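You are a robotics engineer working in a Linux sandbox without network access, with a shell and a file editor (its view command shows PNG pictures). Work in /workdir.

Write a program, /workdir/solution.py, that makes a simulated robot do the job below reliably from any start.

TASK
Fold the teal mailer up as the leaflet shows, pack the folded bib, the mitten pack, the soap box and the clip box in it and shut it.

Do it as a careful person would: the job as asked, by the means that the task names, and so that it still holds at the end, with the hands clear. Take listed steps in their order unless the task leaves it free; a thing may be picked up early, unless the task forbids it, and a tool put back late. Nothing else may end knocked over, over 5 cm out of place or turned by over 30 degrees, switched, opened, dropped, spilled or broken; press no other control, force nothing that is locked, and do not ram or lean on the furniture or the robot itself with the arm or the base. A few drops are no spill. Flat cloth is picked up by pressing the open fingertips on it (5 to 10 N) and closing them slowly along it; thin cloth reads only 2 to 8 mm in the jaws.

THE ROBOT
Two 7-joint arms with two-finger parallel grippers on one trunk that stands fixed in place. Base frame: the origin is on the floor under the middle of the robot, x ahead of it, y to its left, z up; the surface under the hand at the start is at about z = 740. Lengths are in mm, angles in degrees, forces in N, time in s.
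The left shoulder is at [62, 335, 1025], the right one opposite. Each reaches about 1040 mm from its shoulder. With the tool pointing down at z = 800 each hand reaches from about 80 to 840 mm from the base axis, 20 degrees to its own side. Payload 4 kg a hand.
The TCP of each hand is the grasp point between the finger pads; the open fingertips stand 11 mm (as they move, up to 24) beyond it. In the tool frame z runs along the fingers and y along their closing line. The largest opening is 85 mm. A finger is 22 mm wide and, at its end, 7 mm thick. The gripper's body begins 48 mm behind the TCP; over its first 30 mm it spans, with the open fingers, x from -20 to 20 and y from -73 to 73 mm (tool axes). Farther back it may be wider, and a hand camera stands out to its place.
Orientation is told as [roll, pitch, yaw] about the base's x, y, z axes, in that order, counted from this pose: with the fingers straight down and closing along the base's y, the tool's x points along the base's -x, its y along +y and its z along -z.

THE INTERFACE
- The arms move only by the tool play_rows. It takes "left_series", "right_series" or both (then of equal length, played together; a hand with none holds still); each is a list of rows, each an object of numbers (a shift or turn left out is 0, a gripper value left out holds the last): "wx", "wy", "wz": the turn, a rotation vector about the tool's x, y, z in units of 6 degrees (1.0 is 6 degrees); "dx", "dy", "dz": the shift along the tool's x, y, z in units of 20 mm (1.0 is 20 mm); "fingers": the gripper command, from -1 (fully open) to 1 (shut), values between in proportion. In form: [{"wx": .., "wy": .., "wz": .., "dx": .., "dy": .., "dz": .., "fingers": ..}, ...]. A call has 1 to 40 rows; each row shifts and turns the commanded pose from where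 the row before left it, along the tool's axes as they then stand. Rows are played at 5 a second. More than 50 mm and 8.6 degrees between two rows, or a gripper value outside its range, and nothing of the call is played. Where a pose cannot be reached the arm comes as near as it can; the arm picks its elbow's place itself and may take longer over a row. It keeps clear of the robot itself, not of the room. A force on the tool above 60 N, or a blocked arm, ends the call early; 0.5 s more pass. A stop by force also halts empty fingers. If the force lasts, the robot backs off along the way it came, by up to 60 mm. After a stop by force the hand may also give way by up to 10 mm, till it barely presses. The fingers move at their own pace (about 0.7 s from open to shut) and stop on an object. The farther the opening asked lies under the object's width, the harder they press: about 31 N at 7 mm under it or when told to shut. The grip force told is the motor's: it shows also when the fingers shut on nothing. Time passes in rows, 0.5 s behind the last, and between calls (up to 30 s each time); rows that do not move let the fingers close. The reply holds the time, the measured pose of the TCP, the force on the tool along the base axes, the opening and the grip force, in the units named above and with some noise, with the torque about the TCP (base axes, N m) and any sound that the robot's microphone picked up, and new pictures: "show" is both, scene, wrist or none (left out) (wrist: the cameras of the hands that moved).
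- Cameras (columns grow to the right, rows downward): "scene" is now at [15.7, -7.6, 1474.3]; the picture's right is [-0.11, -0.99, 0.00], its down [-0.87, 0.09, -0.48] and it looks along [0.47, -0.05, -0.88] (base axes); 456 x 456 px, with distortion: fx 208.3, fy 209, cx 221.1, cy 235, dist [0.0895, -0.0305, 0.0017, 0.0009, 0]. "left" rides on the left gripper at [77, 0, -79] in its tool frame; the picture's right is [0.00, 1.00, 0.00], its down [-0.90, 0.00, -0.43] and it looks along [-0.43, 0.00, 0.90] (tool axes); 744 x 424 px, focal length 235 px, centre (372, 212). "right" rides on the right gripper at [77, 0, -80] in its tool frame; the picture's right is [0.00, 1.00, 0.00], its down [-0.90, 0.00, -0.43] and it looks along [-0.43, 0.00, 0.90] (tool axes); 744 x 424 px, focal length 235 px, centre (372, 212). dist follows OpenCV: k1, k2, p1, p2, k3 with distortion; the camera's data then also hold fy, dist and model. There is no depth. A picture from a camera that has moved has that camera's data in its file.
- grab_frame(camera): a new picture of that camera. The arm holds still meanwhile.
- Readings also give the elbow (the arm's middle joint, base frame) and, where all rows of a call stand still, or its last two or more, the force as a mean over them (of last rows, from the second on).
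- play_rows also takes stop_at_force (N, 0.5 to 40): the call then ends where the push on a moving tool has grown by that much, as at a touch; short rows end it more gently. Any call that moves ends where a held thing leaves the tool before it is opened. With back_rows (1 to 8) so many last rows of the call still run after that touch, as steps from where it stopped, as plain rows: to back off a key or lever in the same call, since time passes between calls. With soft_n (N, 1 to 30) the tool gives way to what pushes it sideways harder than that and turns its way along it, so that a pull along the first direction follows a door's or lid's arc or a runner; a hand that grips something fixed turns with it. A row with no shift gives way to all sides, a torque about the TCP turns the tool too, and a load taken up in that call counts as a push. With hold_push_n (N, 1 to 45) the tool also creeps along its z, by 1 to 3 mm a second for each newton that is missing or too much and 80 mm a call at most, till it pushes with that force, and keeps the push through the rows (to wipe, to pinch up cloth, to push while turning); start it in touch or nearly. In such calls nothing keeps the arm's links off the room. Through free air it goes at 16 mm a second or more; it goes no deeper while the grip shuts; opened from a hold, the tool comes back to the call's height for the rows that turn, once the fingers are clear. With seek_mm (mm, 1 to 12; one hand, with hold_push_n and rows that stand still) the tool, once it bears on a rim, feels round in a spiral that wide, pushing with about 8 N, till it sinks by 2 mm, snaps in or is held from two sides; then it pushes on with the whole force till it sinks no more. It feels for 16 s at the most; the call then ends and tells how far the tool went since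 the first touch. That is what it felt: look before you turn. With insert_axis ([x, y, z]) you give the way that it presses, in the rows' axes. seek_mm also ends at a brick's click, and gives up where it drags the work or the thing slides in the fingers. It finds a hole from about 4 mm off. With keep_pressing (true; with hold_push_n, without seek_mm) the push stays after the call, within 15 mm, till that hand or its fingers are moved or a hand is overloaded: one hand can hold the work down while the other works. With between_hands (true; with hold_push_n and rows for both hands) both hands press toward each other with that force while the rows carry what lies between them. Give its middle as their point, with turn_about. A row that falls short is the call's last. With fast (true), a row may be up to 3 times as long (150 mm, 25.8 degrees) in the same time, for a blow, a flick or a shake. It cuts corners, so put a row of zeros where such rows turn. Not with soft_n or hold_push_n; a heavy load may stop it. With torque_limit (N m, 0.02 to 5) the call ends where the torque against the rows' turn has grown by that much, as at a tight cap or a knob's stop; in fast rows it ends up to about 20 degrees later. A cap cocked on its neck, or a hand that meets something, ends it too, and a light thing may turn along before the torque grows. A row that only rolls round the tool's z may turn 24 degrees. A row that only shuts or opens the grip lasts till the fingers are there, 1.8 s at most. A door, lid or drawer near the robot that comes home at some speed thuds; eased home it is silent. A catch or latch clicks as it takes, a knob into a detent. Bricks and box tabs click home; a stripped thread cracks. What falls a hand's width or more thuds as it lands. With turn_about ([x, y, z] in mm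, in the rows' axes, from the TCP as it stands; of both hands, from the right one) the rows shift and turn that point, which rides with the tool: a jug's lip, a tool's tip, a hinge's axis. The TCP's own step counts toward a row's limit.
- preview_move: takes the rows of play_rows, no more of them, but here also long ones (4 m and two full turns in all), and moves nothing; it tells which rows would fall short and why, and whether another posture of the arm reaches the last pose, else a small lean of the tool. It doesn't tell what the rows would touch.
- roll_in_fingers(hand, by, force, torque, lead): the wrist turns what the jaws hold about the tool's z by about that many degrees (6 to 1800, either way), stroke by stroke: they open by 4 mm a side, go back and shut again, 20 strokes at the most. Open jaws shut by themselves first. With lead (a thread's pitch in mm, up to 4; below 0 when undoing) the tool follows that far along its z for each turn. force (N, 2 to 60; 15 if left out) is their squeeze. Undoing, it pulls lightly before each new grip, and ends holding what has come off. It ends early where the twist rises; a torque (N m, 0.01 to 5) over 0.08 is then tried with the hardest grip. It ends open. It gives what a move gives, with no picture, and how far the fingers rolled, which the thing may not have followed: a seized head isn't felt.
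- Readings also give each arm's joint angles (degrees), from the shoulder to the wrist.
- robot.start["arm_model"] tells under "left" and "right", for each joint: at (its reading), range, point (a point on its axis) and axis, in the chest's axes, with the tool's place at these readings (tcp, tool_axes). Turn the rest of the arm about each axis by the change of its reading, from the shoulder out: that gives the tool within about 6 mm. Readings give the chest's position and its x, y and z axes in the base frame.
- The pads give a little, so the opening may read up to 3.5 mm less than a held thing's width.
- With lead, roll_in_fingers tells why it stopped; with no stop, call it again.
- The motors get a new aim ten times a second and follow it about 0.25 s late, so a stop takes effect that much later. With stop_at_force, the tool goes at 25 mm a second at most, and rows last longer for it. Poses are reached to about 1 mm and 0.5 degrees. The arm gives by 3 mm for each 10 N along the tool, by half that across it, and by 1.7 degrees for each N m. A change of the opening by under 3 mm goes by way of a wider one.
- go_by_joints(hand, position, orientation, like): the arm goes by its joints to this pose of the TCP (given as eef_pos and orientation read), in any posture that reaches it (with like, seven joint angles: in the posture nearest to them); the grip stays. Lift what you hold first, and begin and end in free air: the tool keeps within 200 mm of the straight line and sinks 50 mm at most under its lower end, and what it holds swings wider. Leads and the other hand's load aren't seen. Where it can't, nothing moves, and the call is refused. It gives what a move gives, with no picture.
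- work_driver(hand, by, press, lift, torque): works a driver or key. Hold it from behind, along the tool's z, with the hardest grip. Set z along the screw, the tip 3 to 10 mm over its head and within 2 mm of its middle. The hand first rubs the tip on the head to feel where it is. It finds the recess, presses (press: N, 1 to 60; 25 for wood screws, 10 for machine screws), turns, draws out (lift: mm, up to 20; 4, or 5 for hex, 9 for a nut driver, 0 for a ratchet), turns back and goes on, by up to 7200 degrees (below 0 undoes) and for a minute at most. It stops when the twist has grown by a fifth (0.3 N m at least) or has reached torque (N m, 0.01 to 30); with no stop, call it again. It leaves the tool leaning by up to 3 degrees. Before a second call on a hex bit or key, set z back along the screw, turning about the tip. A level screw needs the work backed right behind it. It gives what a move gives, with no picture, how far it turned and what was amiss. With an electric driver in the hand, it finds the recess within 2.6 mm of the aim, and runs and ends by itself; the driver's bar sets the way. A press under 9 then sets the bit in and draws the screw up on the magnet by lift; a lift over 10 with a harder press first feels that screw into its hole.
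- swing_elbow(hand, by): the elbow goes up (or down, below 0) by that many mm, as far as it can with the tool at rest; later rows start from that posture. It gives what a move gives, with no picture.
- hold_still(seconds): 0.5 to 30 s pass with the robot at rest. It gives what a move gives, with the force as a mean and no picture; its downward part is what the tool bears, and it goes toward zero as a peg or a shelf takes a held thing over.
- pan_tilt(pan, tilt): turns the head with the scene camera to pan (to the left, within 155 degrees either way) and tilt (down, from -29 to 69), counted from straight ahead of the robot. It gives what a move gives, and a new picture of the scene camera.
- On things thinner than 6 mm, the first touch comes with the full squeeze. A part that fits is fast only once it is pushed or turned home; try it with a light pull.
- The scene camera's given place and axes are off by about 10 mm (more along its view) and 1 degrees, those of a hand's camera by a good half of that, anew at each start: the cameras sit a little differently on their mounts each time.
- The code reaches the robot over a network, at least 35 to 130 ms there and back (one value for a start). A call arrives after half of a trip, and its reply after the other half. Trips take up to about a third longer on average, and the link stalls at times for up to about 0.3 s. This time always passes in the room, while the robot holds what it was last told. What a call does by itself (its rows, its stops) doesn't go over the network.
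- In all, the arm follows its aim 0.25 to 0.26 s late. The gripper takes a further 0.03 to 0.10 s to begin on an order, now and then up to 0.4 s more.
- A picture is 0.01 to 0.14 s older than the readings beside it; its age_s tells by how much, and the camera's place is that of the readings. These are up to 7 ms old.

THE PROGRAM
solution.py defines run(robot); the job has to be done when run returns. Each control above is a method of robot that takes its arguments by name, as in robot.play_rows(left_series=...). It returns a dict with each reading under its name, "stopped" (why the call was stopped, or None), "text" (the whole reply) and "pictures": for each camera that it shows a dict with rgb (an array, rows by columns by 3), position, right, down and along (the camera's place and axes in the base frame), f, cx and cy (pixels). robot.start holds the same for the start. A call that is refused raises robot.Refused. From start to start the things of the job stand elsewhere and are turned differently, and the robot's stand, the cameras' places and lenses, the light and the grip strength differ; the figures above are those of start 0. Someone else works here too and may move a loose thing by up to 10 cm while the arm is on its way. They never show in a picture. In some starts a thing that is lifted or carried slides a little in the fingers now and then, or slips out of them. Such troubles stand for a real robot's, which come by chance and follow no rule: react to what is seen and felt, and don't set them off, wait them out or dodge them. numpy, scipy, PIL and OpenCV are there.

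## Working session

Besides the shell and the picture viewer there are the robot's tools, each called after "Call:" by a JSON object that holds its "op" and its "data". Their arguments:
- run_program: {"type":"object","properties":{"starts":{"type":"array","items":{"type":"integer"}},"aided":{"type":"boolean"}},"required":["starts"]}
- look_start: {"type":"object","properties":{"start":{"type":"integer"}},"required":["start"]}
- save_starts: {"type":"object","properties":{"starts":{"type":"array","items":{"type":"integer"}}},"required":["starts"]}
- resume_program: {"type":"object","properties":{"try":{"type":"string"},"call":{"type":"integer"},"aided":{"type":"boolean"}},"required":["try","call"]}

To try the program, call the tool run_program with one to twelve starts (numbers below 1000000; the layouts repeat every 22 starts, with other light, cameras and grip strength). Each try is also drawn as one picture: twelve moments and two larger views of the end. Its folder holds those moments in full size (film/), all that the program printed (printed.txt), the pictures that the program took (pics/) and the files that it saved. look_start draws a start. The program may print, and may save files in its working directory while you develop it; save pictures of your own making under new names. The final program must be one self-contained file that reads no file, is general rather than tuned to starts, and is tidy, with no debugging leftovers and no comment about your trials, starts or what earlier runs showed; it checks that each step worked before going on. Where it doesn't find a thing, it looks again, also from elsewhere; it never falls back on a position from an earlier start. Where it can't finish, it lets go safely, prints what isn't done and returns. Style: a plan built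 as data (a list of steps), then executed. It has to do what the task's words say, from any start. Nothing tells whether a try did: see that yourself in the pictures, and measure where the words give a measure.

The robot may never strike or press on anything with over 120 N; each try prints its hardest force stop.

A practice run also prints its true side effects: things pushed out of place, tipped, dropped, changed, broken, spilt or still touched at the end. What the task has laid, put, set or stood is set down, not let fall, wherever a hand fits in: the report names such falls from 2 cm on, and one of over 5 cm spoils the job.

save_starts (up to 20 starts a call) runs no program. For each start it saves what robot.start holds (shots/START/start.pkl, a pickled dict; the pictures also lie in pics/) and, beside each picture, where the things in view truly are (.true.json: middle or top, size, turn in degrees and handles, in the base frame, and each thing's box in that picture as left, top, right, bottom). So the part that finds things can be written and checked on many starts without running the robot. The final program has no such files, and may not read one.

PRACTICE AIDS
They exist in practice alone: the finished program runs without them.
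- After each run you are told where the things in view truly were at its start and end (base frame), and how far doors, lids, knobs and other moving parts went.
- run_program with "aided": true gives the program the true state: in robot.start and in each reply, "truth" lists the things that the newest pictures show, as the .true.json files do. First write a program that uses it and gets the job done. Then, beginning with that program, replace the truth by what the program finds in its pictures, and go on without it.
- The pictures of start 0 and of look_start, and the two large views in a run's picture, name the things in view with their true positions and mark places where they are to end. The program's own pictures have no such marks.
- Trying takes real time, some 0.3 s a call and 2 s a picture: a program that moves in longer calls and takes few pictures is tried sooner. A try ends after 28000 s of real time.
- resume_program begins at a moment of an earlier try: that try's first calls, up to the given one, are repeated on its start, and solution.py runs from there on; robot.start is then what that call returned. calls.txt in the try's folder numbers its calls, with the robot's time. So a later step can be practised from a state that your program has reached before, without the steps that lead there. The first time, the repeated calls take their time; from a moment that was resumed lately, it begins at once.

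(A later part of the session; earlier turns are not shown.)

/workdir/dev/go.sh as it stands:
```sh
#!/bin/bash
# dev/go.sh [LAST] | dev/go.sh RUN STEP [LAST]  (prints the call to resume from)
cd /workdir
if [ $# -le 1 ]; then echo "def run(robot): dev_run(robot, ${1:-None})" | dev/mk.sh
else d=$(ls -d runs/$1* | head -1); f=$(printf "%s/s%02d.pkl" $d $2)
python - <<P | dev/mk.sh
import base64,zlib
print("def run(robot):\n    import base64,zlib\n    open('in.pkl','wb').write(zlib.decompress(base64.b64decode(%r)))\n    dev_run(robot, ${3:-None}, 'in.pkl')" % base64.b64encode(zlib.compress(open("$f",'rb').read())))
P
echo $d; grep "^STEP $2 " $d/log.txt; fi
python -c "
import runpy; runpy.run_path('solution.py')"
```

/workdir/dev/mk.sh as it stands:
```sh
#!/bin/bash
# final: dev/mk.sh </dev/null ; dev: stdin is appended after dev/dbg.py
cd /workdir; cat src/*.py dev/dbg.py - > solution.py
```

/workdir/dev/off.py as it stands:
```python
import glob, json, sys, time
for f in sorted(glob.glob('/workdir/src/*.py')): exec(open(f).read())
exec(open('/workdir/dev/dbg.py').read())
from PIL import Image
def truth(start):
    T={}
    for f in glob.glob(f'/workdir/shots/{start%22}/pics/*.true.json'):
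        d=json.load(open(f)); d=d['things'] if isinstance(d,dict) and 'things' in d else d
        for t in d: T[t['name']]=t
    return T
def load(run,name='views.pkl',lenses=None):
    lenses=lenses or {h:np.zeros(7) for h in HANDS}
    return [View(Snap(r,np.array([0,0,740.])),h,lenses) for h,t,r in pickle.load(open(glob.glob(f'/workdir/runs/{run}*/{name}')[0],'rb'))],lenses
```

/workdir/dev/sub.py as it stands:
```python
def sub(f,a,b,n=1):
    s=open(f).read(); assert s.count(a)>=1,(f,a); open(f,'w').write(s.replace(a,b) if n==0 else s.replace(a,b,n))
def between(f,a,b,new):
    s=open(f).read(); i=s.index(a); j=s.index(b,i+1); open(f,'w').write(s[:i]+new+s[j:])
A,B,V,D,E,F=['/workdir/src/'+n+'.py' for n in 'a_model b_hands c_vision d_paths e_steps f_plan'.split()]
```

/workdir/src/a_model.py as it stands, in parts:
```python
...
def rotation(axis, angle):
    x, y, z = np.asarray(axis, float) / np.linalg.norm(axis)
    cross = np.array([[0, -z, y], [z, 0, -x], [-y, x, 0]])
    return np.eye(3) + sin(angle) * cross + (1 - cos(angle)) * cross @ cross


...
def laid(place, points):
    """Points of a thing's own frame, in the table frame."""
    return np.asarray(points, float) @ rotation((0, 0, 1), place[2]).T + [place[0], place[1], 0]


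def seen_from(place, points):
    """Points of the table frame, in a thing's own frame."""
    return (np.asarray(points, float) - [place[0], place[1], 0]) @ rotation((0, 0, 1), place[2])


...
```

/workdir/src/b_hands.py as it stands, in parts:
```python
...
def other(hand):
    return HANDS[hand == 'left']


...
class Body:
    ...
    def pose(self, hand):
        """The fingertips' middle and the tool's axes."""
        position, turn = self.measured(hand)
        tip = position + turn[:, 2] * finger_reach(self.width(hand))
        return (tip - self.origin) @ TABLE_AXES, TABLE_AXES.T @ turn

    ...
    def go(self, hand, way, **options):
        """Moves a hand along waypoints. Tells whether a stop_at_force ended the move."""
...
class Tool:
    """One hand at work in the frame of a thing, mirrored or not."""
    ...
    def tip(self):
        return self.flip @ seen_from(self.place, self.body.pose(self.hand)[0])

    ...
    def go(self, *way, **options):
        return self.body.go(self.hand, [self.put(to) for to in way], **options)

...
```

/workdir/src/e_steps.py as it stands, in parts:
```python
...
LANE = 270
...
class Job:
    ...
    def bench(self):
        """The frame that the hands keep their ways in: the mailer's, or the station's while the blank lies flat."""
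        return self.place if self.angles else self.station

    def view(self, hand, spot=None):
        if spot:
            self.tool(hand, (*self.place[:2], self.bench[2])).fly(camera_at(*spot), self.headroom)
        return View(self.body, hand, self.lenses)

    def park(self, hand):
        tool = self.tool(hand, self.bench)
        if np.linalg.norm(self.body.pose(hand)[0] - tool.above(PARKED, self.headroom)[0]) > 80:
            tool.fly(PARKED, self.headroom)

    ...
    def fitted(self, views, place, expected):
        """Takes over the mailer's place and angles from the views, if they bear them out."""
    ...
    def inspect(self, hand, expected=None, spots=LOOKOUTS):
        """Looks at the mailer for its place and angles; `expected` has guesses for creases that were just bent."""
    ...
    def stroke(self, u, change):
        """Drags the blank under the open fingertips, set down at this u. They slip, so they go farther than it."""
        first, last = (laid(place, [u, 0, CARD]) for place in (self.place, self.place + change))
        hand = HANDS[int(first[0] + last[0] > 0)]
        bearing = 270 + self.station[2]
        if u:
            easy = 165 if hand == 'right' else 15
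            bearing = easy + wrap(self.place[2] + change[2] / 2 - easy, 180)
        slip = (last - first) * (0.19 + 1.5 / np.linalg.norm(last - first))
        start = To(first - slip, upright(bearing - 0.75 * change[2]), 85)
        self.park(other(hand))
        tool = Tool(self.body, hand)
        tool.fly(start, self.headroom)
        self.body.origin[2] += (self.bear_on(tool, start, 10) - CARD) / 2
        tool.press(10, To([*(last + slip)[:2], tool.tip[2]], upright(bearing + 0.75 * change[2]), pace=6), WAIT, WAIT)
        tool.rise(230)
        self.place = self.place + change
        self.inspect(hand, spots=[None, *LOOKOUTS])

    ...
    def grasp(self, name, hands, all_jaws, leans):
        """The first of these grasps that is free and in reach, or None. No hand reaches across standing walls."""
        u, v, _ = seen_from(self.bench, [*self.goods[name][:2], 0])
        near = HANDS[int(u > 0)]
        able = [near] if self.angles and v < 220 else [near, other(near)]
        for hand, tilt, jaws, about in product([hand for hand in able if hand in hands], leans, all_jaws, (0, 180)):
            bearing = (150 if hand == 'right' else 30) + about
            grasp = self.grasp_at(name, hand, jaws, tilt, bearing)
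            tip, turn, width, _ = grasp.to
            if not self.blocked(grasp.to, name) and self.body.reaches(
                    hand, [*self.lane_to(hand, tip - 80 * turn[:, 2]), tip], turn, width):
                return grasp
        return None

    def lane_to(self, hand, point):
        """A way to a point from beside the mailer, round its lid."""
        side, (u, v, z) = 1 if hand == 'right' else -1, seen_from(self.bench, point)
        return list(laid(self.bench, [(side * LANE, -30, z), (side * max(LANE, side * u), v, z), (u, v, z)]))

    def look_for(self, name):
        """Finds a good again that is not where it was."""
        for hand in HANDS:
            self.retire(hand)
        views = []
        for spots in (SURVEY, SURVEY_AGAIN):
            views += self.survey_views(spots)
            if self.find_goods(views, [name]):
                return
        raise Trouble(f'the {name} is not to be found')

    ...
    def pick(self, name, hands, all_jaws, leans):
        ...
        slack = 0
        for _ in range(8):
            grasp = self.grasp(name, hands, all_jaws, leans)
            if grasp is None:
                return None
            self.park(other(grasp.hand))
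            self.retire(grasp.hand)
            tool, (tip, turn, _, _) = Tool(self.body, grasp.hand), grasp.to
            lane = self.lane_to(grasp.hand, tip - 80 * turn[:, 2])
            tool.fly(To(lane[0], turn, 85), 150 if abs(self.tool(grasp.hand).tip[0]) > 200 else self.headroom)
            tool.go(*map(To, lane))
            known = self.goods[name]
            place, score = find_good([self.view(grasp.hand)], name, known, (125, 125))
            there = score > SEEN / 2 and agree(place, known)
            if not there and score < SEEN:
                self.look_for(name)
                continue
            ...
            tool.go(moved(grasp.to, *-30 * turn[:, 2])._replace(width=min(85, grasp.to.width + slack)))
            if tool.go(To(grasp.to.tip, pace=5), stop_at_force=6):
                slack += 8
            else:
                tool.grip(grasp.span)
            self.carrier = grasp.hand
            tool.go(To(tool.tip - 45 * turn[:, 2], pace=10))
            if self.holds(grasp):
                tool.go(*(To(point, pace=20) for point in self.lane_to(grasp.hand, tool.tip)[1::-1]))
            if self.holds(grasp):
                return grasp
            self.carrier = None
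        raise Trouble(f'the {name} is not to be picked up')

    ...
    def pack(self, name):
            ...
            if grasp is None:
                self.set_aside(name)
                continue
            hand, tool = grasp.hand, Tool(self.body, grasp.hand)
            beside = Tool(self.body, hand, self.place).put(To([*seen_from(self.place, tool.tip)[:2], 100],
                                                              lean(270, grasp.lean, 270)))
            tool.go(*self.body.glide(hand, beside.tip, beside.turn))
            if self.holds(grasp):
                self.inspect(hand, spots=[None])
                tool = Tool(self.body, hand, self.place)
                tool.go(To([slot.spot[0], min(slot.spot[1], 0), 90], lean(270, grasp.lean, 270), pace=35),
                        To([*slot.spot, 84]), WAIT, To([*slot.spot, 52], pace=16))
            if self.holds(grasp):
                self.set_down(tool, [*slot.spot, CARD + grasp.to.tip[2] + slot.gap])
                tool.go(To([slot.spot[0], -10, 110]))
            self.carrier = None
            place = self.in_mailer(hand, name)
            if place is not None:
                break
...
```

Call:
{"op": "resume_program", "data": {"try": "073_start25", "call": 219, "aided": true}}

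```text
start 25: the program ran to its end; ended at 1363 s after 133 calls; force stops 0; side effects: gift mittens is still touched; picture: runs/077_start25/film.png
truly, at the start (base frame, mm): teal mailer middle [507.0, -370.0, 741.0], turned -140.0 degrees; folded bib middle [701.0, -105.0, 748.0], turned -30.0 degrees; teal mailer inside top [510.0, -373.0, 743.0], turned -140.0 degrees; mitten pack middle [888.0, -422.0, 748.0], turned 55.0 degrees; clip box middle [278.0, -568.0, 748.0], turned 51.0 degrees; teal mailer right lid wing middle [535.0, -585.0, 741.0], turned to 0.0 degrees (shut 90.0, open 0.0); teal mailer right back ear middle [467.0, -521.0, 741.0], turned to 0.0 degrees (shut 90.0, open 0.0); teal mailer right outer wall middle [403.0, -456.0, 741.0], turned to -0.0 degrees (shut 90.0, open 0.0); teal mailer lid middle [624.0, -511.0, 741.0], turned to -0.0 degrees (shut 90.0, open 0.0); teal mailer right wall top middle [376.0, -478.0, 741.0], turned to 0.0 degrees (shut 90.0, open 0.0); teal mailer back wall middle [566.0, -441.0, 741.0], turned to -0.0 degrees (shut 90.0, open 0.0); teal mailer right inner wall middle [350.0, -500.0, 741.0], turned to 0.0 degrees (shut 90.0, open 0.0); teal mailer tuck flap middle [679.0, -577.0, 741.0], turned to -0.0 degrees (shut 90.0, open 0.0); teal mailer left front ear middle [547.0, -219.0, 741.0], turned to -0.0 degrees (shut 90.0, open 0.0); teal mailer right front ear middle [352.0, -381.0, 741.0], turned to -0.0 degrees (shut 90.0, open 0.0); mailer leaflet middle [716.0, -790.0, 873.0], turned -136.0 degrees
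truly, at the end (base frame, mm): teal mailer middle [505.0, -274.0, 741.0], turned -92.0 degrees; folded bib middle [519.0, -216.0, 751.0], turned -6.0 degrees; teal mailer inside top [509.0, -274.0, 743.0], turned -92.0 degrees; mitten pack middle [490.0, -547.0, 842.0], turned -179.0 degrees; clip box middle [278.0, -568.0, 748.0], turned 51.0 degrees; teal mailer right lid wing middle [560.0, -392.0, 864.0], turned to 1.5 degrees (shut 90.0, open 0.0); teal mailer right wall top middle [501.0, -374.0, 805.0], turned to 90.0 degrees (shut 90.0, open 0.0); teal mailer right outer wall middle [501.0, -377.0, 773.0], turned to 89.6 degrees (shut 90.0, open 0.0); teal mailer right inner wall middle [501.0, -370.0, 774.0], turned to 89.3 degrees (shut 90.0, open 0.0); teal mailer left lid wing middle [570.0, -161.0, 864.0], turned to 0.1 degrees (shut 90.0, open 0.0); teal mailer lid middle [565.0, -276.0, 863.0], turned to 0.4 degrees (shut 90.0, open 0.0); teal mailer front wall middle [444.0, -271.0, 773.0], turned to 89.1 degrees (shut 90.0, open 0.0); teal mailer tuck flap middle [564.0, -276.0, 950.0], turned to 0.5 degrees (shut 90.0, open 0.0); teal mailer back wall middle [566.0, -276.0, 773.0], turned to 90.0 degrees (shut 90.0, open 0.0); teal mailer left wall top middle [509.0, -174.0, 805.0], turned to 90.1 degrees (shut 90.0, open 0.0); mailer leaflet middle [715.0, -791.0, 873.0], turned -136.0 degrees
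truly, parts that move: teal mailer right lid wing turns from 90 (shut) to 0 (open) degrees: 0 at the start, 0 to 1.5 on the way, 1.5 at the end; teal mailer right back ear turns from 90 (shut) to 0 (open) degrees: 0 at the start, 0 to 89.9 on the way, 89.5 at the end; teal mailer right outer wall turns from 90 (shut) to 0 (open) degrees: -0 at the start, -0 to 90.3 on the way, 89.6 at the end; teal mailer lid turns from 90 (shut) to 0 (open) degrees: -0 at the start, -0 to 0.4 on the way, 0.4 at the end; teal mailer right wall top turns from 90 (shut) to 0 (open) degrees: 0 at the start, 0 to 99.3 on the way, 90 at the end; teal mailer back wall turns from 90 (shut) to 0 (open) degrees: -0 at the start, -0 to 90.2 on the way, 90 at the end; teal mailer right inner wall turns from 90 (shut) to 0 (open) degrees: 0 at the start, 0 to 109.3 on the way, 89.3 at the end; teal mailer tuck flap turns from 90 (shut) to 0 (open) degrees: -0 at the start, -0 to 0.6 on the way, 0.5 at the end
19 pack the mitten pack TROUBLE the mailer is not to be made out
```

```bash
cd /workdir; grep -v " play \| go_b " runs/077_start25/log.txt | cut -c1-170; grep "reach\|heard" runs/077_start25/log.txt | cut -c1-240; tail -12 runs/077_start25/log.txt | cut -c1-240
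```

```text
STEP 14 roll the left side wall in call 219 real 0s
   227 FIT True sup 0.97/490 [277.  510.1   0.4] err[1.  0.1 0.4] t0 Fr=90/89 Ba=91/90 RFE=93/92 RBE=92/89 RO=37/41 LFE=94/92 LBE=96 LO=43 (3.6s)
STEP 15 pass the front wall to the left hand call 242 real 83s
   255 FIT True sup 0.95/436 [277.2 509.2   0.3] err[1.2 0.2 0.3] t0 Li=0/0 RFE=94/92 RBE=92 RO=42 (1.7s)
STEP 16 roll the right side wall in call 254 real 143s
STEP 17 let go of the front wall call 271 real 227s
   278 FIT True sup 0.95/342 [277.6 510.8   0.6] err[0.6 0.8 0.6] t0 Li=1/0 (1.1s)
STEP 18 pack the folded bib call 277 real 240s
   282 GOOD folded bib [683.9 572.1 180.5] 0.63 err[-5.1  0.1  0.5]
   290 FIT True sup 0.84/173 [277.  510.1   0.2] err[0.  0.1 0.2] t0 Li=3/0 (0.8s)
   298 FIT True sup 0.95/268 [277.9 510.8   0.5] err[0.9 0.8 0.5] t0 Li=1/0 (1.6s)
   298 GOOD folded bib [250.7 516.7  91.9] 0.33 err[ 0.7 -2.3  1.9]
   314 FIT True sup 0.93/359 [278.2 511.    0.6] err[1.2 1.  0.6] t0 Li=1/0 (1.3s)
   314 GOOD folded bib [218.7 517.9  86.3] 0.49 err[-0.3 -3.1 -0.7]
STEP 19 pack the mitten pack call 319 real 333s
   323 GOOD mitten pack [419.3 884.8 -34.7] 0.58 err[-2.7 -3.2  0.3]
   328 GOOD mitten pack [419.5 884.2 -34.4] 0.56 err[-2.5 -3.8  0.6]
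   344 GOOD mitten pack [678.8 576.3 179.9] 0.65 err[-4.2 -0.7 -0.1]
   352 FIT False sup 0.10/193 [278.2 511.    0.6] err[4.2 6.  2.6] t0 Li=1/0 (0.9s)
   352 FIT False sup 0.10/193 [278.2 511.    0.6] err[4.2 6.  2.6] t0 Li=1/0 (1.1s)
TROUBLE the mailer is not to be made out
238 995s play l tip[99.7 -0.3 65.6] F[-0.1 -0.   1.4] w0.2 j7 120 oF[-0.  -0.3  1.2] heard: click, click | stopped in row 15 (left hand): the force on the tool changed by as much as was asked; the commanded pose now lies on the row's line, 
267 1097s play r tip[99.4 -0.3 65.5] F[-0.3  0.   2.3] w0.0 j7 -157 oF[ 0.4 -0.5  1.4] heard: click, click | stopped in row 12 (right hand): the force on the tool changed by as much as was asked; the commanded pose now lies on the row's lin
343 1346s play r tip[391.6  57.8  84.9] F[0.7 0.4 0.3] w85.2 j7 94 oF[0.8 0.1 0. ] 
   344 GOOD mitten pack [678.8 576.3 179.9] 0.65 err[-4.2 -0.7 -0.1]
345 1347s play r tip[395.6  62.1  36.2] F[-0.7 -0.6  0.1] w60.2 j7 92 oF[ 0.3 -0.5 -0.1] 
346 1349s play r tip[399.8  62.    6.2] F[-0.6  1.2 -0.2] w60.2 j7 92 oF[0.7 1.  0.4] 
347 1350s play r tip[400.7  62.1   6.4] F[-0.8  0.   0.3] w42.3 j7 92 oF[-1.   0.5 -0.6] 
348 1351s play r tip[399.8  62.3   6.5] F[ 0.6 -0.  -0.4] w42.0 j7 92 oF[-0.3  0.9 -0.7] 
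349 1353s play r tip[391.2  62.7  52.1] F[-0.8 -0.1 -0.4] w42.0 j7 93 oF[ 0.1  0.  -0.4] 
350 1355s play r tip[268.4 -29.5  53.1] F[ 0.7 -0.1  0.5] w42.0 j7 74 oF[-0.   0.5 -0.8] 
351 1363s play r tip[268.1 -29.1 100.4] F[ 0.1 -0.3  0.5] w42.0 j7 -122 oF[ 0.4 -0.5  0.2] 
   352 FIT False sup 0.10/193 [278.2 511.    0.6] err[4.2 6.  2.6] t0 Li=1/0 (0.9s)
   352 FIT False sup 0.10/193 [278.2 511.    0.6] err[4.2 6.  2.6] t0 Li=1/0 (1.1s)
TROUBLE the mailer is not to be made out
```

```bash
cd /workdir; awk '/^299/,/^343/' runs/077_start25/log.txt | cut -c1-170; cat dev/replay.py | head -50; sed -n '/^class View/,/^def teal_middle/p' src/c_vision.py
```

```text
299 1206s play r tip[ -0.9   6.1 289.7] F[ 0.1 -0.7 -0.8] w40.6 j7 159 oF[ 0.3  0.1 -0.5] 
300 1219s go_b r tip[166.8 -11.7 288.7] F[0.5 0.5 0.4] w40.6 j7 -70 oF[0.2 0.5 0.3] 
301 1221s play r tip[108.  -13.4 114.2] F[-0.2  0.7 -0.2] w40.6 j7 -68 oF[-0.   0.2 -0.1] 
302 1222s play r tip[109.4 -14.   77.7] F[ 0.   0.1 -0.1] w40.6 j7 -66 oF[ 0.6  0.8 -0.3] 
303 1225s play r tip[105.7 -11.3  63.4] F[ 0.8 -0.6  0.9] w40.6 j7 -66 oF[0.  0.  0.1] stopped in row 11 (right hand): the force on the tool changed by as much as was ask
304 1227s play r tip[105.5 -11.   63.2] F[ 0.6 -2.3 10.9] w40.8 j7 -66 oF[ 0.3 -0.7  0.2] 
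305 1228s play l tip[310.5  -1.  290.1] F[ 0.2 -0.3  1. ] w0.0 j7 51 oF[ 0.2 -1.9 10.1] 
306 1233s go_b l tip[ 56.1 -60.5 289.1] F[-0.1  0.5 -0.2] w0.0 j7 114 oF[ 1.4 -2.2 10. ] 
307 1236s play l tip[-14.2   8.1  78.4] F[ 0.3  0.4 -0.4] w0.0 j7 120 oF[ 0.8 -2.4 11.3] 
308 1239s play l tip[-12.4   7.1   8.6] F[0.8 0.2 0. ] w0.0 j7 114 oF[ 0.2 -1.7 10.7] 
309 1242s play l tip[18.9  6.8  9.3] F[-0.7  0.4  0.9] w0.0 j7 109 oF[ 0.2 -1.7 10. ] 
310 1243s play l tip[17.  -9.7 89.9] F[-0.   0.8  0. ] w0.0 j7 110 oF[ 0.1 -1.5 10.4] 
311 1246s play l tip[ 66.4 -38.9 289.2] F[-0.9  0.6 -0.9] w0.0 j7 117 oF[0.8 0.6 9.6] 
312 1248s play l tip[ 66.6 -38.8 288.3] F[ 0.7  0.8 -0.9] w85.0 j7 116 oF[ 0.1  0.2 10.3] 
313 1250s go_b l tip[103.5 -68.9 288.6] F[-0.1  0.2 -0.1] w85.0 j7 119 oF[-0.2  0.  10.5] 
   314 FIT True sup 0.93/359 [278.2 511.    0.6] err[1.2 1.  0.6] t0 Li=1/0 (1.3s)
   314 GOOD folded bib [218.7 517.9  86.3] 0.49 err[-0.3 -3.1 -0.7]
315 1252s play r tip[106.3 -12.   73.9] F[ 0.3 -0.  -0.1] w40.5 j7 -66 oF[-0.1  0.6 -0.4] 
316 1255s play r tip[165.9 -10.6 147. ] F[ 0.5  0.4 -0.3] w40.5 j7 -64 oF[-0.1  0.9 -0.1] 
317 1259s go_b l tip[310.2   0.3 289.1] F[ 0.6 -0.1  0.4] w85.0 j7 51 oF[-0.6  0.1  0.5] 
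318 1261s play r tip[165.3  -8.3 288.5] F[-0.7 -0.6 -0.2] w40.5 j7 -70 oF[-0.2 -0.3 -1.1] 
319 1271s go_b r tip[310.   -0.3 290.5] F[-0.6 -0.8  0.7] w40.5 j7 104 oF[-0.7 -0.4 -0.3] 
STEP 19 pack the mitten pack call 319 real 333s
320 1273s play r tip[309.8   0.1 289.9] F[ 0.4 -0.   0. ] w85.4 j7 104 oF[-0.2 -0.5  0.4] 
321 1278s go_b r tip[269.7 -30.4 149.6] F[ 0.1 -1.1 -1.3] w85.4 j7 61 oF[-0.1 -0.3  0.7] 
322 1283s play r tip[ 97.9 328.6  75.6] F[ 0.3  0.3 -0.5] w85.4 j7 97 oF[ 1.2 -0.3 -0.2] 
   323 GOOD mitten pack [419.3 884.8 -34.7] 0.58 err[-2.7 -3.2  0.3]
324 1289s play r tip[268.2 -29.9  80.4] F[-0.1  0.6 -0.2] w85.4 j7 38 oF[-0.   0.2 -0.3] 
325 1291s play r tip[264.8 -30.1 151.5] F[0.3 0.2 0.5] w85.4 j7 60 oF[ 0.  -0.1  0.4] 
326 1292s go_b r tip[270.1 -30.1 150.2] F[0.3 0.4 0.2] w85.4 j7 62 oF[-0.   0.3  0.4] 
327 1297s play r tip[118.9 332.6  76.1] F[ 0.2 -0.7  0.2] w85.4 j7 101 oF[-0.9  0.7 -0.5] 
   328 GOOD mitten pack [419.5 884.2 -34.4] 0.56 err[-2.5 -3.8  0.6]
329 1298s play r tip[135.7 356.5  35.1] F[ 0.4  0.3 -0.1] w85.4 j7 104 oF[-0.2 -0.2 -0.6] 
330 1300s play r tip[144.3 371.5   9.9] F[ 0.1 -0.4  0.2] w85.4 j7 106 oF[-1.2  0.4  0.2] 
331 1301s play r tip[145.5 371.5  10.4] F[ 0.3 -0.3  1. ] w70.4 j7 106 oF[0.7 0.1 0.7] 
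332 1302s play r tip[145.4 371.5  10.2] F[-0.1  0.3  1.2] w69.9 j7 106 oF[1.1 0.3 0.6] 
333 1304s play r tip[129.3 349.2  46.3] F[-0.2 -0.3 -0.2] w69.9 j7 102 oF[ 0.1 -0.9 -0.3] 
334 1310s play r tip[270.1 -28.2  46.2] F[-0.3  0.1  1. ] w69.9 j7 37 oF[-0.4 -0.1 -0.2] 
335 1319s play r tip[392.4  49.7  50.9] F[-0.  -0.7 -0.5] w69.9 j7 -128 oF[0.6 1.  0.1] 
336 1320s play r tip[405.8  59.3  50.9] F[ 0.4  0.6 -0.3] w69.9 j7 -143 oF[-0.2 -0.5  0.3] 
337 1323s play r tip[405.8  58.4  10.7] F[-0.7 -0.4 -0.3] w69.9 j7 -141 oF[-0.1 -0.3  0.1] 
338 1325s play r tip[404.7  59.5  36.8] F[-0.8 -0.2  0.1] w78.7 j7 -144 oF[ 0.4  0.  -0.1] 
339 1328s play r tip[270.3 -28.1  79.5] F[ 0.9 -0.  -0.6] w78.7 j7 -149 oF[ 0.2  0.3 -0.6] 
340 1329s play r tip[268.3 -27.2 150.6] F[ 0.3 -0.1 -0.6] w78.7 j7 -150 oF[ 0.5 -0.3 -0.1] 
341 1330s play r tip[268.9 -27.9 150.3] F[-0.1 -0.5  0.2] w85.2 j7 -150 oF[-0.   0.7 -0.2] 
342 1343s go_b r tip[270.  -30.7 150. ] F[-0.2  0.5 -0.2] w85.2 j7 81 oF[ 0.3 -0.6 -0.2] 
343 1346s play r tip[391.6  57.8  84.9] F[0.7 0.4 0.3] w85.2 j7 94 oF[0.8 0.1 0. ] 
exec(open('/workdir/dev/off.py').read())
def loadv(run, n):
    d=pickle.load(open(glob.glob(f'/workdir/runs/{run}*/v{n:03d}.pkl')[0],'rb'))
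    job=Job.__new__(Job); job.card=Card(); job.place=d['place']; job.angles=d['angles']; job.locked=d['locked']; job.lenses=d['lenses']; job.goods=d['goods']
    v=View(Snap(d['reading'],d['origin']),d['hand'],d['lenses'])
    T={t['name']:t for t in d['reading'].get('truth',[])}
    true={ab(k[12:]):t['now'] for k,t in T.items() if 'now' in t}
    return job,v,T,true
def show(job,true): return ' '.join(f"{short(n)}={job.angles.get(n,0):.0f}"+(f"/{true[n]:.0f}" if n in true else '') for n in PANELS if (n in job.angles and n not in job.locked) or (n in true and abs(true[n]-job.angles.get(n,0))>4))
def overlay(job,v,name,angles=None,place=None,scale=2):
    im=np.clip(v.rgb*190,0,255).astype(np.uint8); im[v.hidden]=im[v.hidden]*0.7
    im=cv2.resize(im,None,fx=scale,fy=scale,interpolation=cv2.INTER_CUBIC)
    _,px,n=job.card.borders(v,job.place if place is None else place,angles or job.angles)
    d=job.card._drop(v,px,n,np.array([-0.7,0,0.7])).max(1)
    for p,dd in zip(px,d): cv2.circle(im,tuple(np.round((p+0.5)*scale-0.5).astype(int)),1,(255,255,0) if dd>0.04 else (255,0,0),-1)
    Image.fromarray(im).save(name)
class View:
    """A picture from a hand's camera. A lens holds that camera's errors: shift, turn and focal length."""

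    def __init__(self, body, hand, lenses):
        picture = body.call('grab_frame', camera=hand)['pictures'][hand]
        self.hand, self.lenses = hand, lenses
        self.position = (np.array(picture['position']) - body.origin) @ TABLE_AXES
        axes = np.column_stack([picture[key] for key in ('right', 'down', 'along')])
        self.axes = Rotation.from_matrix(TABLE_AXES.T @ axes).as_matrix()
        self.focal, self.centre = picture['f'], np.array([picture['cx'], picture['cy']]) - 0.5
        rgb = np.asarray(picture['rgb'], np.float32)
        self.hidden = self._hands_in_view(body, rgb.shape[:2])
        self.rgb = rgb / self._table_colour(rgb)
        red, green, blue = np.moveaxis(gaussian_filter(self.rgb, (0.6, 0.6, 0)), -1, 0)
        self.teal = (green + blue) / 2 - red
        self.is_teal = (self.teal > 0.17 * (green + blue) + 0.015) & (abs(green - blue) < 0.3 * green)

    def _table_colour(self, rgb):
        pixels = rgb[::4, ::4][~self.hidden[::4, ::4]]
        pale = pixels[np.ptp(pixels, axis=1) < 0.3 * pixels.max(1)]
        return np.median(pale[pale.sum(1) >= np.percentile(pale.sum(1), 60)], axis=0)

    def _hands_in_view(self, body, shape):
        mask = np.zeros(shape, np.uint8)
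        for hand in HANDS:
            tip, turn = body.pose(hand)
            for part in gripper_parts(body.width(hand))[2 if hand == self.hand else 0:]:
                points = tip + part @ turn.T
                if ((points - self.position) @ self.axes[:, 2]).max() > 20:
                    pixels = np.clip(self.project(points), -3e4, 3e4).astype(np.int32)
                    cv2.fillConvexPoly(mask, cv2.convexHull(pixels), 1)
        return cv2.dilate(mask, np.ones((15, 15), np.uint8)) > 0

    def camera(self, lens=None):
        lens = self.lenses[self.hand] if lens is None else lens
        return (self.position + self.axes @ lens[:3],
                self.axes @ Rotation.from_rotvec(lens[3:6], degrees=True).as_matrix(),
                self.focal * (1 + lens[6] / 100))

    def project(self, points, lens=None):
        position, axes, focal = self.camera(lens)
        local = (points - position) @ axes
        return self.centre + focal * local[..., :2] / np.maximum(local[..., 2:], 4)

    def rays(self, pixels):
        position, axes, focal = self.camera()
        return position, np.c_[(pixels - self.centre) / focal, np.ones(len(pixels))] @ axes.T

    def sample(self, image, pixels, outside=0.0, order=1):
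        return map_coordinates(image, [pixels[..., 1], pixels[..., 0]], output=np.float32, order=order, cval=outside)

    def shows(self, pixels):
        return self.sample(self.hidden, pixels, outside=1, order=0) == 0

    def from_above(self, points):
        """The colours at a grid of points, and where they are seen."""
        pixels = self.project(points).astype(np.float32)
        return cv2.remap(self.rgb.astype(np.float32), pixels, None, cv2.INTER_LINEAR), self.shows(pixels)


class Card:
    """The mailer as the cameras see it: slabs with teal faces and folds, and brown cut edges."""

    def __init__(self):
        self.planes, self.brown, rims = {}, {}, []
        for index, (name, panel) in enumerate(PANELS.items()):
            creases = [p for p in PANELS.values() if p.parent == name] + [panel] * bool(panel.parent)
            planes, brown = [(0, 0, 1, CARD), (0, 0, -1, 0)], [False, False]
            for start, end in zip(panel.outline, np.roll(panel.outline, -1, axis=0)):
                length = np.linalg.norm(end - start)
                along = (end - start) / length
                planes.append((along[1], -along[0], 0, along[1] * start[0] - along[0] * start[1]))
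                brown.append(not any(abs((np.array([start, end]) - p.hinge[:2]) @ p.axis[1::-1]).max() < 0.1
                                     for p in creases))
                count = int(np.ceil(length / 4))
                rims += [(index, *(start + along * length * (k + 0.5) / count), z, *along, 0)
                         for k in range(count) for z in (0, CARD)]
            self.planes[name], self.brown[name] = np.array(planes, float), np.array(brown)
        rims = np.array(rims)
        self.panel, self.points, self.tangents = rims[:, 0].astype(int), rims[:, 1:4], rims[:, 4:]

    def rim(self, place, angles, chosen, ahead=0):
        """Chosen points on the panels' rims, in the table frame."""
        turns, shifts = map(np.array, zip(*folded(angles).values()))
        panel, flat = self.panel[chosen], self.points[chosen] + ahead * self.tangents[chosen]
        return laid(place, np.einsum('nij,nj->ni', turns[panel], flat) + shifts[panel])

    def hit(self, place, angles, start, rays):
        """How deep each ray first meets the card, and whether it is teal there."""
        start, rays = seen_from(place, start), rays @ rotation((0, 0, 1), place[2])
        depth, teal = np.full(len(rays), np.inf), np.zeros(len(rays), bool)
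        for name, (turn, shift) in folded(angles).items():
            normals = self.planes[name][:, :3] @ turn.T
            rate = rays @ normals.T + 1e-12
            cross = (self.planes[name][:, 3] - normals @ (start - shift)) / rate
            entries = np.where(rate < 0, cross, -np.inf)
            entry = entries.max(1)
            nearer = (entry < np.where(rate > 0, cross, np.inf).min(1)) & (entry > 0) & (entry < depth)
            depth[nearer], teal[nearer] = entry[nearer], ~self.brown[name][entries[nearer].argmax(1)]
        return depth, teal

    def borders(self, view, place, angles, names=PANELS):
        """The rim points at which the view should show teal ending: their indices, pixels and outward normals."""
        chosen = np.flatnonzero(np.isin(self.panel, [list(PANELS).index(name) for name in names]))
        points = self.rim(place, angles, chosen)
        pixels = view.project(points)
        along = view.project(self.rim(place, angles, chosen, ahead=1)) - pixels
        scale = np.linalg.norm(along, axis=1)
        position, axes, focal = view.camera()
        depth = (points - position) @ axes[:, 2]
        keep = view.shows(pixels) & (depth > 30) & (scale * depth / focal > 0.3)
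        chosen, pixels, depth = chosen[keep], pixels[keep], depth[keep]
        normals = along[keep, ::-1] * [1, -1] / scale[keep, None]
        (near_a, teal_a), (near_b, teal_b) = (self.hit(place, angles, *view.rays(pixels + side * normals))
                                              for side in (-0.5, 0.5))
        keep = (teal_a != teal_b) & (abs(np.minimum(near_a, near_b) - depth) < 6)
        return chosen[keep], pixels[keep], (normals * np.where(teal_a, 1, -1)[:, None])[keep]

    @staticmethod
    def _drop(view, pixels, normals, offsets):
        """How much the teal falls off outward, at these offsets along the normals."""
        line = pixels[:, None] + normals[:, None] * offsets[None, :, None]
        inner, outer = line - normals[:, None], line + normals[:, None]
        return (view.sample(view.teal, inner) - view.sample(view.teal, outer)) * view.shows(inner) * view.shows(outer)

    def _match(self, view, place, angles, reach):
        chosen, pixels, normals = self.borders(view, place, angles)
        offsets = np.arange(-reach - 1, reach + 1.01, 0.25)
        drop = self._drop(view, pixels, normals, offsets)
        best = (drop * (1 - 0.5 * (offsets / (reach + 1)) ** 2)).argmax(1)
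        peak = drop[np.arange(len(best)), best]
        weights = np.clip(drop - 0.6 * peak[:, None], 1e-9, None) * (abs(offsets - offsets[best, None]) < 2)
        offset = weights @ offsets / weights.sum(1)
        good = (peak > 0.035) & (abs(offset) < reach)
        return chosen[good], (pixels + normals * offset[:, None])[good], normals[good]

    def support(self, views, place, angles, names=PANELS):
        """For each border point that the views should show, from 0 to 1 how clearly they do."""
        drops = [self._drop(view, *self.borders(view, place, angles, names)[1:], np.array([-0.7, 0, 0.7])).max(1)
                 for view in views]
        return np.clip(np.concatenate(drops) / 0.07, 0, 1)

    def scan(self, views, place, angles, name, low, high):
        """The angle of one crease, between two bounds, that suits the views best; near its guess if none does."""
        names = [name]
        for child, panel in PANELS.items():
            if panel.parent in names:
                names.append(child)
        trials = sweep(low, high, 1.5 if len(names) == 1 else 0.7)
        scores = [(self.support(views, place, {**angles, name: a}, names) - 0.3).sum() for a in trials]
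        return float(trials[np.argmax(gaussian_filter(scores, 0.7) - 0.1 * abs(trials - angles[name]))])

    def fit(self, views, place, angles, free=(), lenses=None, reaches=(6, 3, 2)):
        """Refines the place and the free crease angles; with lenses, the cameras' errors as well."""
        hands = sorted({view.hand for view in views}) if lenses else []
        start = np.r_[place, [angles.get(name, 0) for name in free], np.zeros(7 * len(hands))]
        spread = np.r_[100, 100, 33, [10] * len(free), [4, 4, 5, 0.6, 0.6, 0.6, 0.5] * len(hands)]

        def unpack(x):
            return (x[:3], {**angles, **dict(zip(free, x[3:]))},
                    dict(zip(hands, x[3 + len(free):].reshape(-1, 7))))

        def misses(x, scale):
            """Pixel misses, with the large ones played down, and the pull toward the starting values."""
            place, angles, lens = unpack(x)
            pixels = np.concatenate([
                ((view.project(self.rim(place, angles, chosen), lens.get(view.hand)) - found) * normals).sum(1)
                for view, (chosen, found, normals) in zip(views, matches)])
            return np.r_[np.sign(pixels) * scale * np.sqrt(np.log1p((pixels / scale) ** 2)), (x - start) / spread]

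        x = np.concatenate([start[:3 + len(free)]] + [lenses[hand] for hand in hands])
        for reach in reaches:
            matches = [self._match(view, *unpack(x)[:2], reach) for view in views]
            x = least_squares(misses, x, args=(reach / 4,), x_scale=spread, max_nfev=12).x
            if lenses:
                lenses.update(unpack(x)[2])
        return unpack(x)[:2]

    def search(self, views, guess, angles, shift, swing):
        """The rough place, within a shift and a swing of the guess, at which the card covers the teal in view."""
        floor = grid(np.arange(-290, 291, 20.0), np.arange(-190, 391, 20.0), 0).reshape(-1, 3)
        probes = []
        for view in views:
            start = view.camera()[0]
            rays = laid(guess, floor) - start
            depth, _ = self.hit(guess, angles, start, rays)
            covered = np.isfinite(depth)
            near = cv2.dilate(covered.reshape(30, 30).astype(np.uint8), np.ones((5, 5), np.uint8)).ravel() > 0
            points = seen_from(guess, start + rays * np.where(covered, depth, 1)[:, None])
            vote = gaussian_filter(np.where(view.hidden, 0, 2.0 * view.is_teal - 1), 2)
            probes.append((view, vote, points[near], np.where(covered, 1.0, -1.0)[near]))
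        best = np.array(guess, float)
        for step, turn in ((16, 8), (4, 2)):
            shifts = grid(sweep(-shift, shift, step), sweep(-shift, shift, step), 0).reshape(-1, 3)
            trials = []
            for angle in best[2] + sweep(-swing, swing, turn):
                scores = sum(view.sample(vote, view.project(laid((*best[:2], angle), points) + shifts[:, None]))
                             @ signs for view, vote, points, signs in probes)
                trials.append((scores.max(), *(best[:2] + shifts[scores.argmax(), :2]), angle))
            best, shift, swing = np.array(max(trials)[1:]), step, turn
        return np.r_[best[:2], wrap(best[2])]


def teal_middle(views):
```

```bash
cd /workdir; python - <<'P'
import pickle
from PIL import Image
W=Image.new('RGB',(1488,848))
for i,n in enumerate((323,328,344,352)):
    d=pickle.load(open(f'runs/077_start25/v{n}.pkl','rb')); W.paste(Image.fromarray(d['reading']['pictures'][d['hand']]['rgb']),(744*(i%2),424*(i//2)))
    for t in d['reading']['truth']:
        if t['name']=='teal mailer': print(n,t.get('centre') or t.get('middle'),t['yaw'])
W.save('/tmp/a.png')
P
```

```text
323 [510.0, -277.0, 741.0] -90.0
328 [510.0, -277.0, 741.0] -90.0
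344 [505.0, -274.0, 741.0] -92.0
352 [505.0, -274.0, 741.0] -92.0
```

View /tmp/a.png

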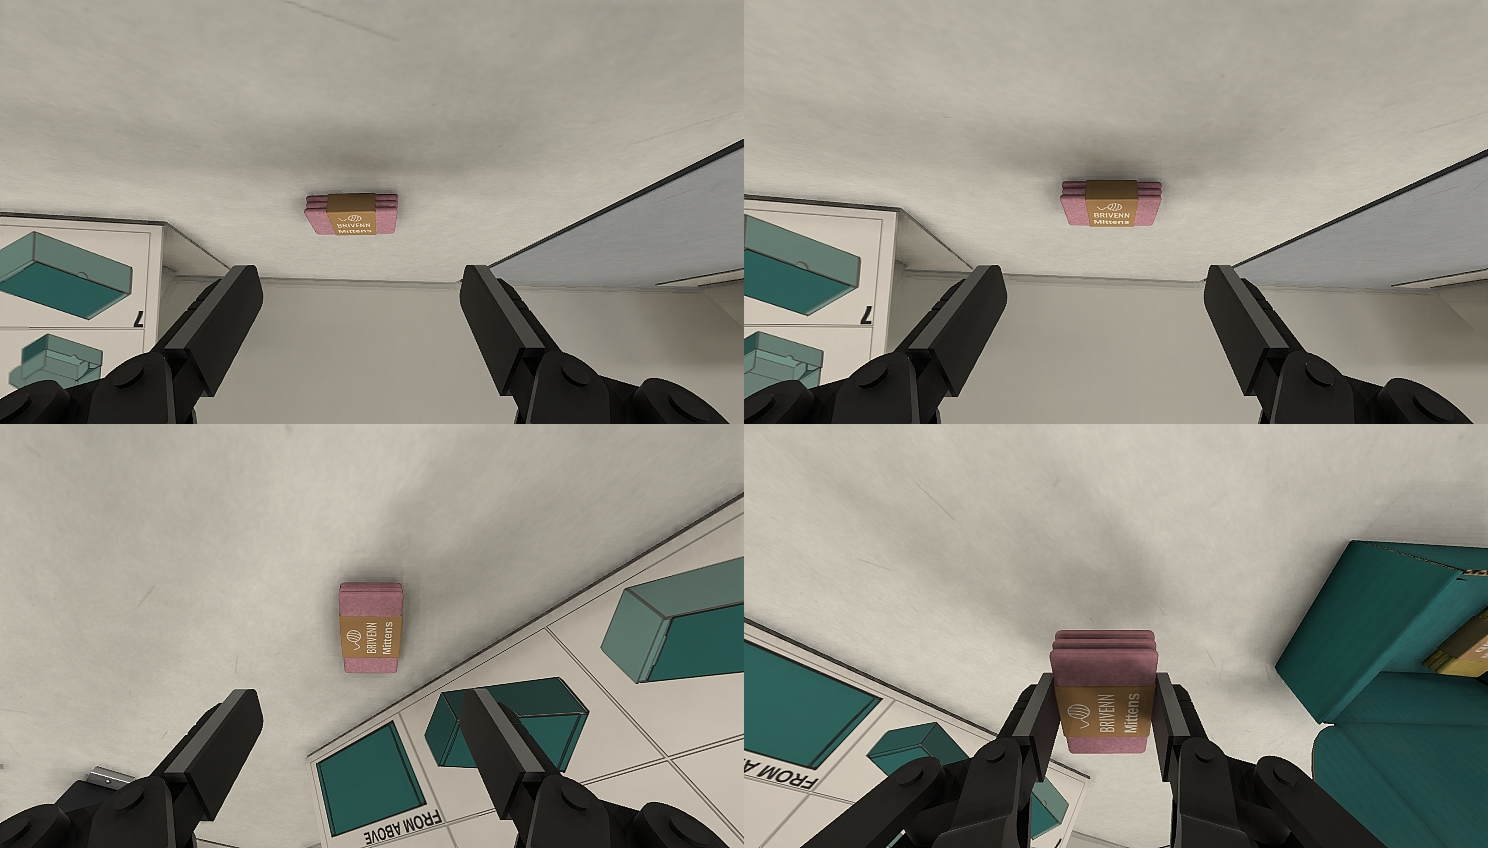

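```bash
cd /workdir; python - <<'P'
exec(open('dev/sub.py').read())
between(E,"    def lane_to(self","    def look_for",'''    def lane_to(self, hand, point, turn):
        """A way to a point from beside the mailer, round its lid; wider for a hand that leans toward the mailer."""
        side, (u, v, z) = 1 if hand == 'right' else -1, seen_from(self.bench, point)
        lane = LANE + 200 * max(0, side * turn[:, 2] @ rotation((0, 0, 1), self.bench[2])[:, 0])
        return list(laid(self.bench, [(side * lane, -30, z), (side * max(lane, side * u), v, z), (u, v, z)]))

''')
sub(E,"self.lane_to(hand, tip - 80 * turn[:, 2]), tip]","self.lane_to(hand, tip - 80 * turn[:, 2], turn), tip]")
sub(E,"""        tool = Tool(self.body, hand)
        if self.tool(hand, self.bench).tip[1] > 40:
            tool.go(*map(To, self.lane_to(hand, [*tool.tip[:2], max(tool.tip[2], 80)])[::-1]))
""","""        tip, turn = self.body.pose(hand)
        if self.tool(hand, self.bench).tip[1] > 40:
            self.body.go(hand, map(To, self.lane_to(hand, [*tip[:2], max(tip[2], 80)], turn)[::-1]))
""")
sub(E,"lane = self.lane_to(grasp.hand, tip - 80 * turn[:, 2])","lane = self.lane_to(grasp.hand, tip - 80 * turn[:, 2], turn)")
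sub(E,"self.lane_to(grasp.hand, tool.tip)[1::-1]","self.lane_to(grasp.hand, tool.tip, turn)[1::-1]")
sub(E,"""                self.inspect(hand, spots=[None])
                tool = Tool(self.body, hand, self.place)
""","""                if not self.fitted([self.view(hand)], self.place, {}):
                    self.inspect(other(hand))
                    self.park(other(hand))
                tool = Tool(self.body, hand, self.place)
""")
P
grep -n lane_to src/*.py; dev/go.sh 073_start25 14
```

```text
src/e_steps.py:514:                    hand, [*self.lane_to(hand, tip - 80 * turn[:, 2], turn), tip], turn, width):
src/e_steps.py:518:    def lane_to(self, hand, point, turn):
src/e_steps.py:539:            self.body.go(hand, map(To, self.lane_to(hand, [*tip[:2], max(tip[2], 80)], turn)[::-1]))
src/e_steps.py:554:            lane = self.lane_to(grasp.hand, tip - 80 * turn[:, 2], turn)
src/e_steps.py:575:                tool.go(*(To(point, pace=20) for point in self.lane_to(grasp.hand, tool.tip, turn)[1::-1]))
runs/073_start25
STEP 14 roll the left side wall in call 219 real 238s
```

Call:
{"op": "resume_program", "data": {"try": "073_start25", "call": 219, "aided": true}}

```text
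start 25: the program ran to its end; ended at 1934 s after 308 calls; force stops 0; side effects: gift mailer lid is still touched; gift mailer flap is still touched; gift mailer left side is still touched; gift mailer left roll is still touched; picture: runs/078_start25/film.png
truly, at the start (base frame, mm): teal mailer middle [507.0, -370.0, 741.0], turned -140.0 degrees; folded bib middle [701.0, -105.0, 748.0], turned -30.0 degrees; teal mailer inside top [510.0, -373.0, 743.0], turned -140.0 degrees; mitten pack middle [888.0, -422.0, 748.0], turned 55.0 degrees; clip box middle [278.0, -568.0, 748.0], turned 51.0 degrees; teal mailer right lid wing middle [535.0, -585.0, 741.0], turned to 0.0 degrees (shut 90.0, open 0.0); teal mailer right back ear middle [467.0, -521.0, 741.0], turned to 0.0 degrees (shut 90.0, open 0.0); teal mailer right outer wall middle [403.0, -456.0, 741.0], turned to -0.0 degrees (shut 90.0, open 0.0); teal mailer lid middle [624.0, -511.0, 741.0], turned to -0.0 degrees (shut 90.0, open 0.0); teal mailer right wall top middle [376.0, -478.0, 741.0], turned to 0.0 degrees (shut 90.0, open 0.0); teal mailer back wall middle [566.0, -441.0, 741.0], turned to -0.0 degrees (shut 90.0, open 0.0); teal mailer right inner wall middle [350.0, -500.0, 741.0], turned to 0.0 degrees (shut 90.0, open 0.0); teal mailer tuck flap middle [679.0, -577.0, 741.0], turned to -0.0 degrees (shut 90.0, open 0.0); teal mailer left front ear middle [547.0, -219.0, 741.0], turned to -0.0 degrees (shut 90.0, open 0.0); teal mailer right front ear middle [352.0, -381.0, 741.0], turned to -0.0 degrees (shut 90.0, open 0.0); mailer leaflet middle [716.0, -790.0, 873.0], turned -136.0 degrees
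truly, at the end (base frame, mm): teal mailer middle [515.0, -280.0, 741.0], turned -89.0 degrees; folded bib middle [522.0, -220.0, 751.0], turned -1.0 degrees; teal mailer inside top [519.0, -280.0, 743.0], turned -89.0 degrees; mitten pack middle [522.0, -343.0, 751.0], turned -176.0 degrees; soap box middle [540.0, -283.0, 752.0], turned 91.0 degrees; clip box middle [496.0, -283.0, 751.0], turned 90.0 degrees; teal mailer left wall top middle [514.0, -181.0, 804.0], turned to 91.5 degrees (shut 90.0, open 0.0); teal mailer left lid wing middle [509.0, -190.0, 805.0], turned to 94.5 degrees (shut 90.0, open 0.0); teal mailer left outer wall middle [514.0, -177.0, 773.0], turned to 90.4 degrees (shut 90.0, open 0.0); teal mailer tuck flap middle [467.0, -281.0, 820.0], turned to 115.0 degrees (shut 90.0, open 0.0); teal mailer lid middle [520.0, -280.0, 826.0], turned to 66.9 degrees (shut 90.0, open 0.0); teal mailer front wall middle [454.0, -281.0, 773.0], turned to 88.7 degrees (shut 90.0, open 0.0); teal mailer right lid wing middle [511.0, -370.0, 805.0], turned to 95.6 degrees (shut 90.0, open 0.0); teal mailer right wall top middle [516.0, -380.0, 805.0], turned to 89.9 degrees (shut 90.0, open 0.0); teal mailer right front ear middle [482.0, -381.0, 772.0], turned to 89.5 degrees (shut 90.0, open 0.0); teal mailer right inner wall middle [516.0, -377.0, 774.0], turned to 89.4 degrees (shut 90.0, open 0.0)
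truly, parts that move: teal mailer right lid wing turns from 90 (shut) to 0 (open) degrees: 0 at the start, 0 to 160 on the way, 95.6 at the end; teal mailer right back ear turns from 90 (shut) to 0 (open) degrees: 0 at the start, 0 to 89.9 on the way, 89.5 at the end; teal mailer right outer wall turns from 90 (shut) to 0 (open) degrees: -0 at the start, -0 to 90.4 on the way, 89.6 at the end; teal mailer lid turns from 90 (shut) to 0 (open) degrees: -0 at the start, -6.1 to 66.9 on the way, 66.9 at the end; teal mailer right wall top turns from 90 (shut) to 0 (open) degrees: 0 at the start, 0 to 99.4 on the way, 89.9 at the end; teal mailer back wall turns from 90 (shut) to 0 (open) degrees: -0 at the start, -0 to 90.5 on the way, 90.4 at the end; teal mailer right inner wall turns from 90 (shut) to 0 (open) degrees: 0 at the start, 0 to 109.3 on the way, 89.4 at the end; teal mailer tuck flap turns from 90 (shut) to 0 (open) degrees: -0 at the start, -0 to 115 on the way, 115 at the end
29 shut the lid TROUBLE the right hand cannot reach where it should go
```

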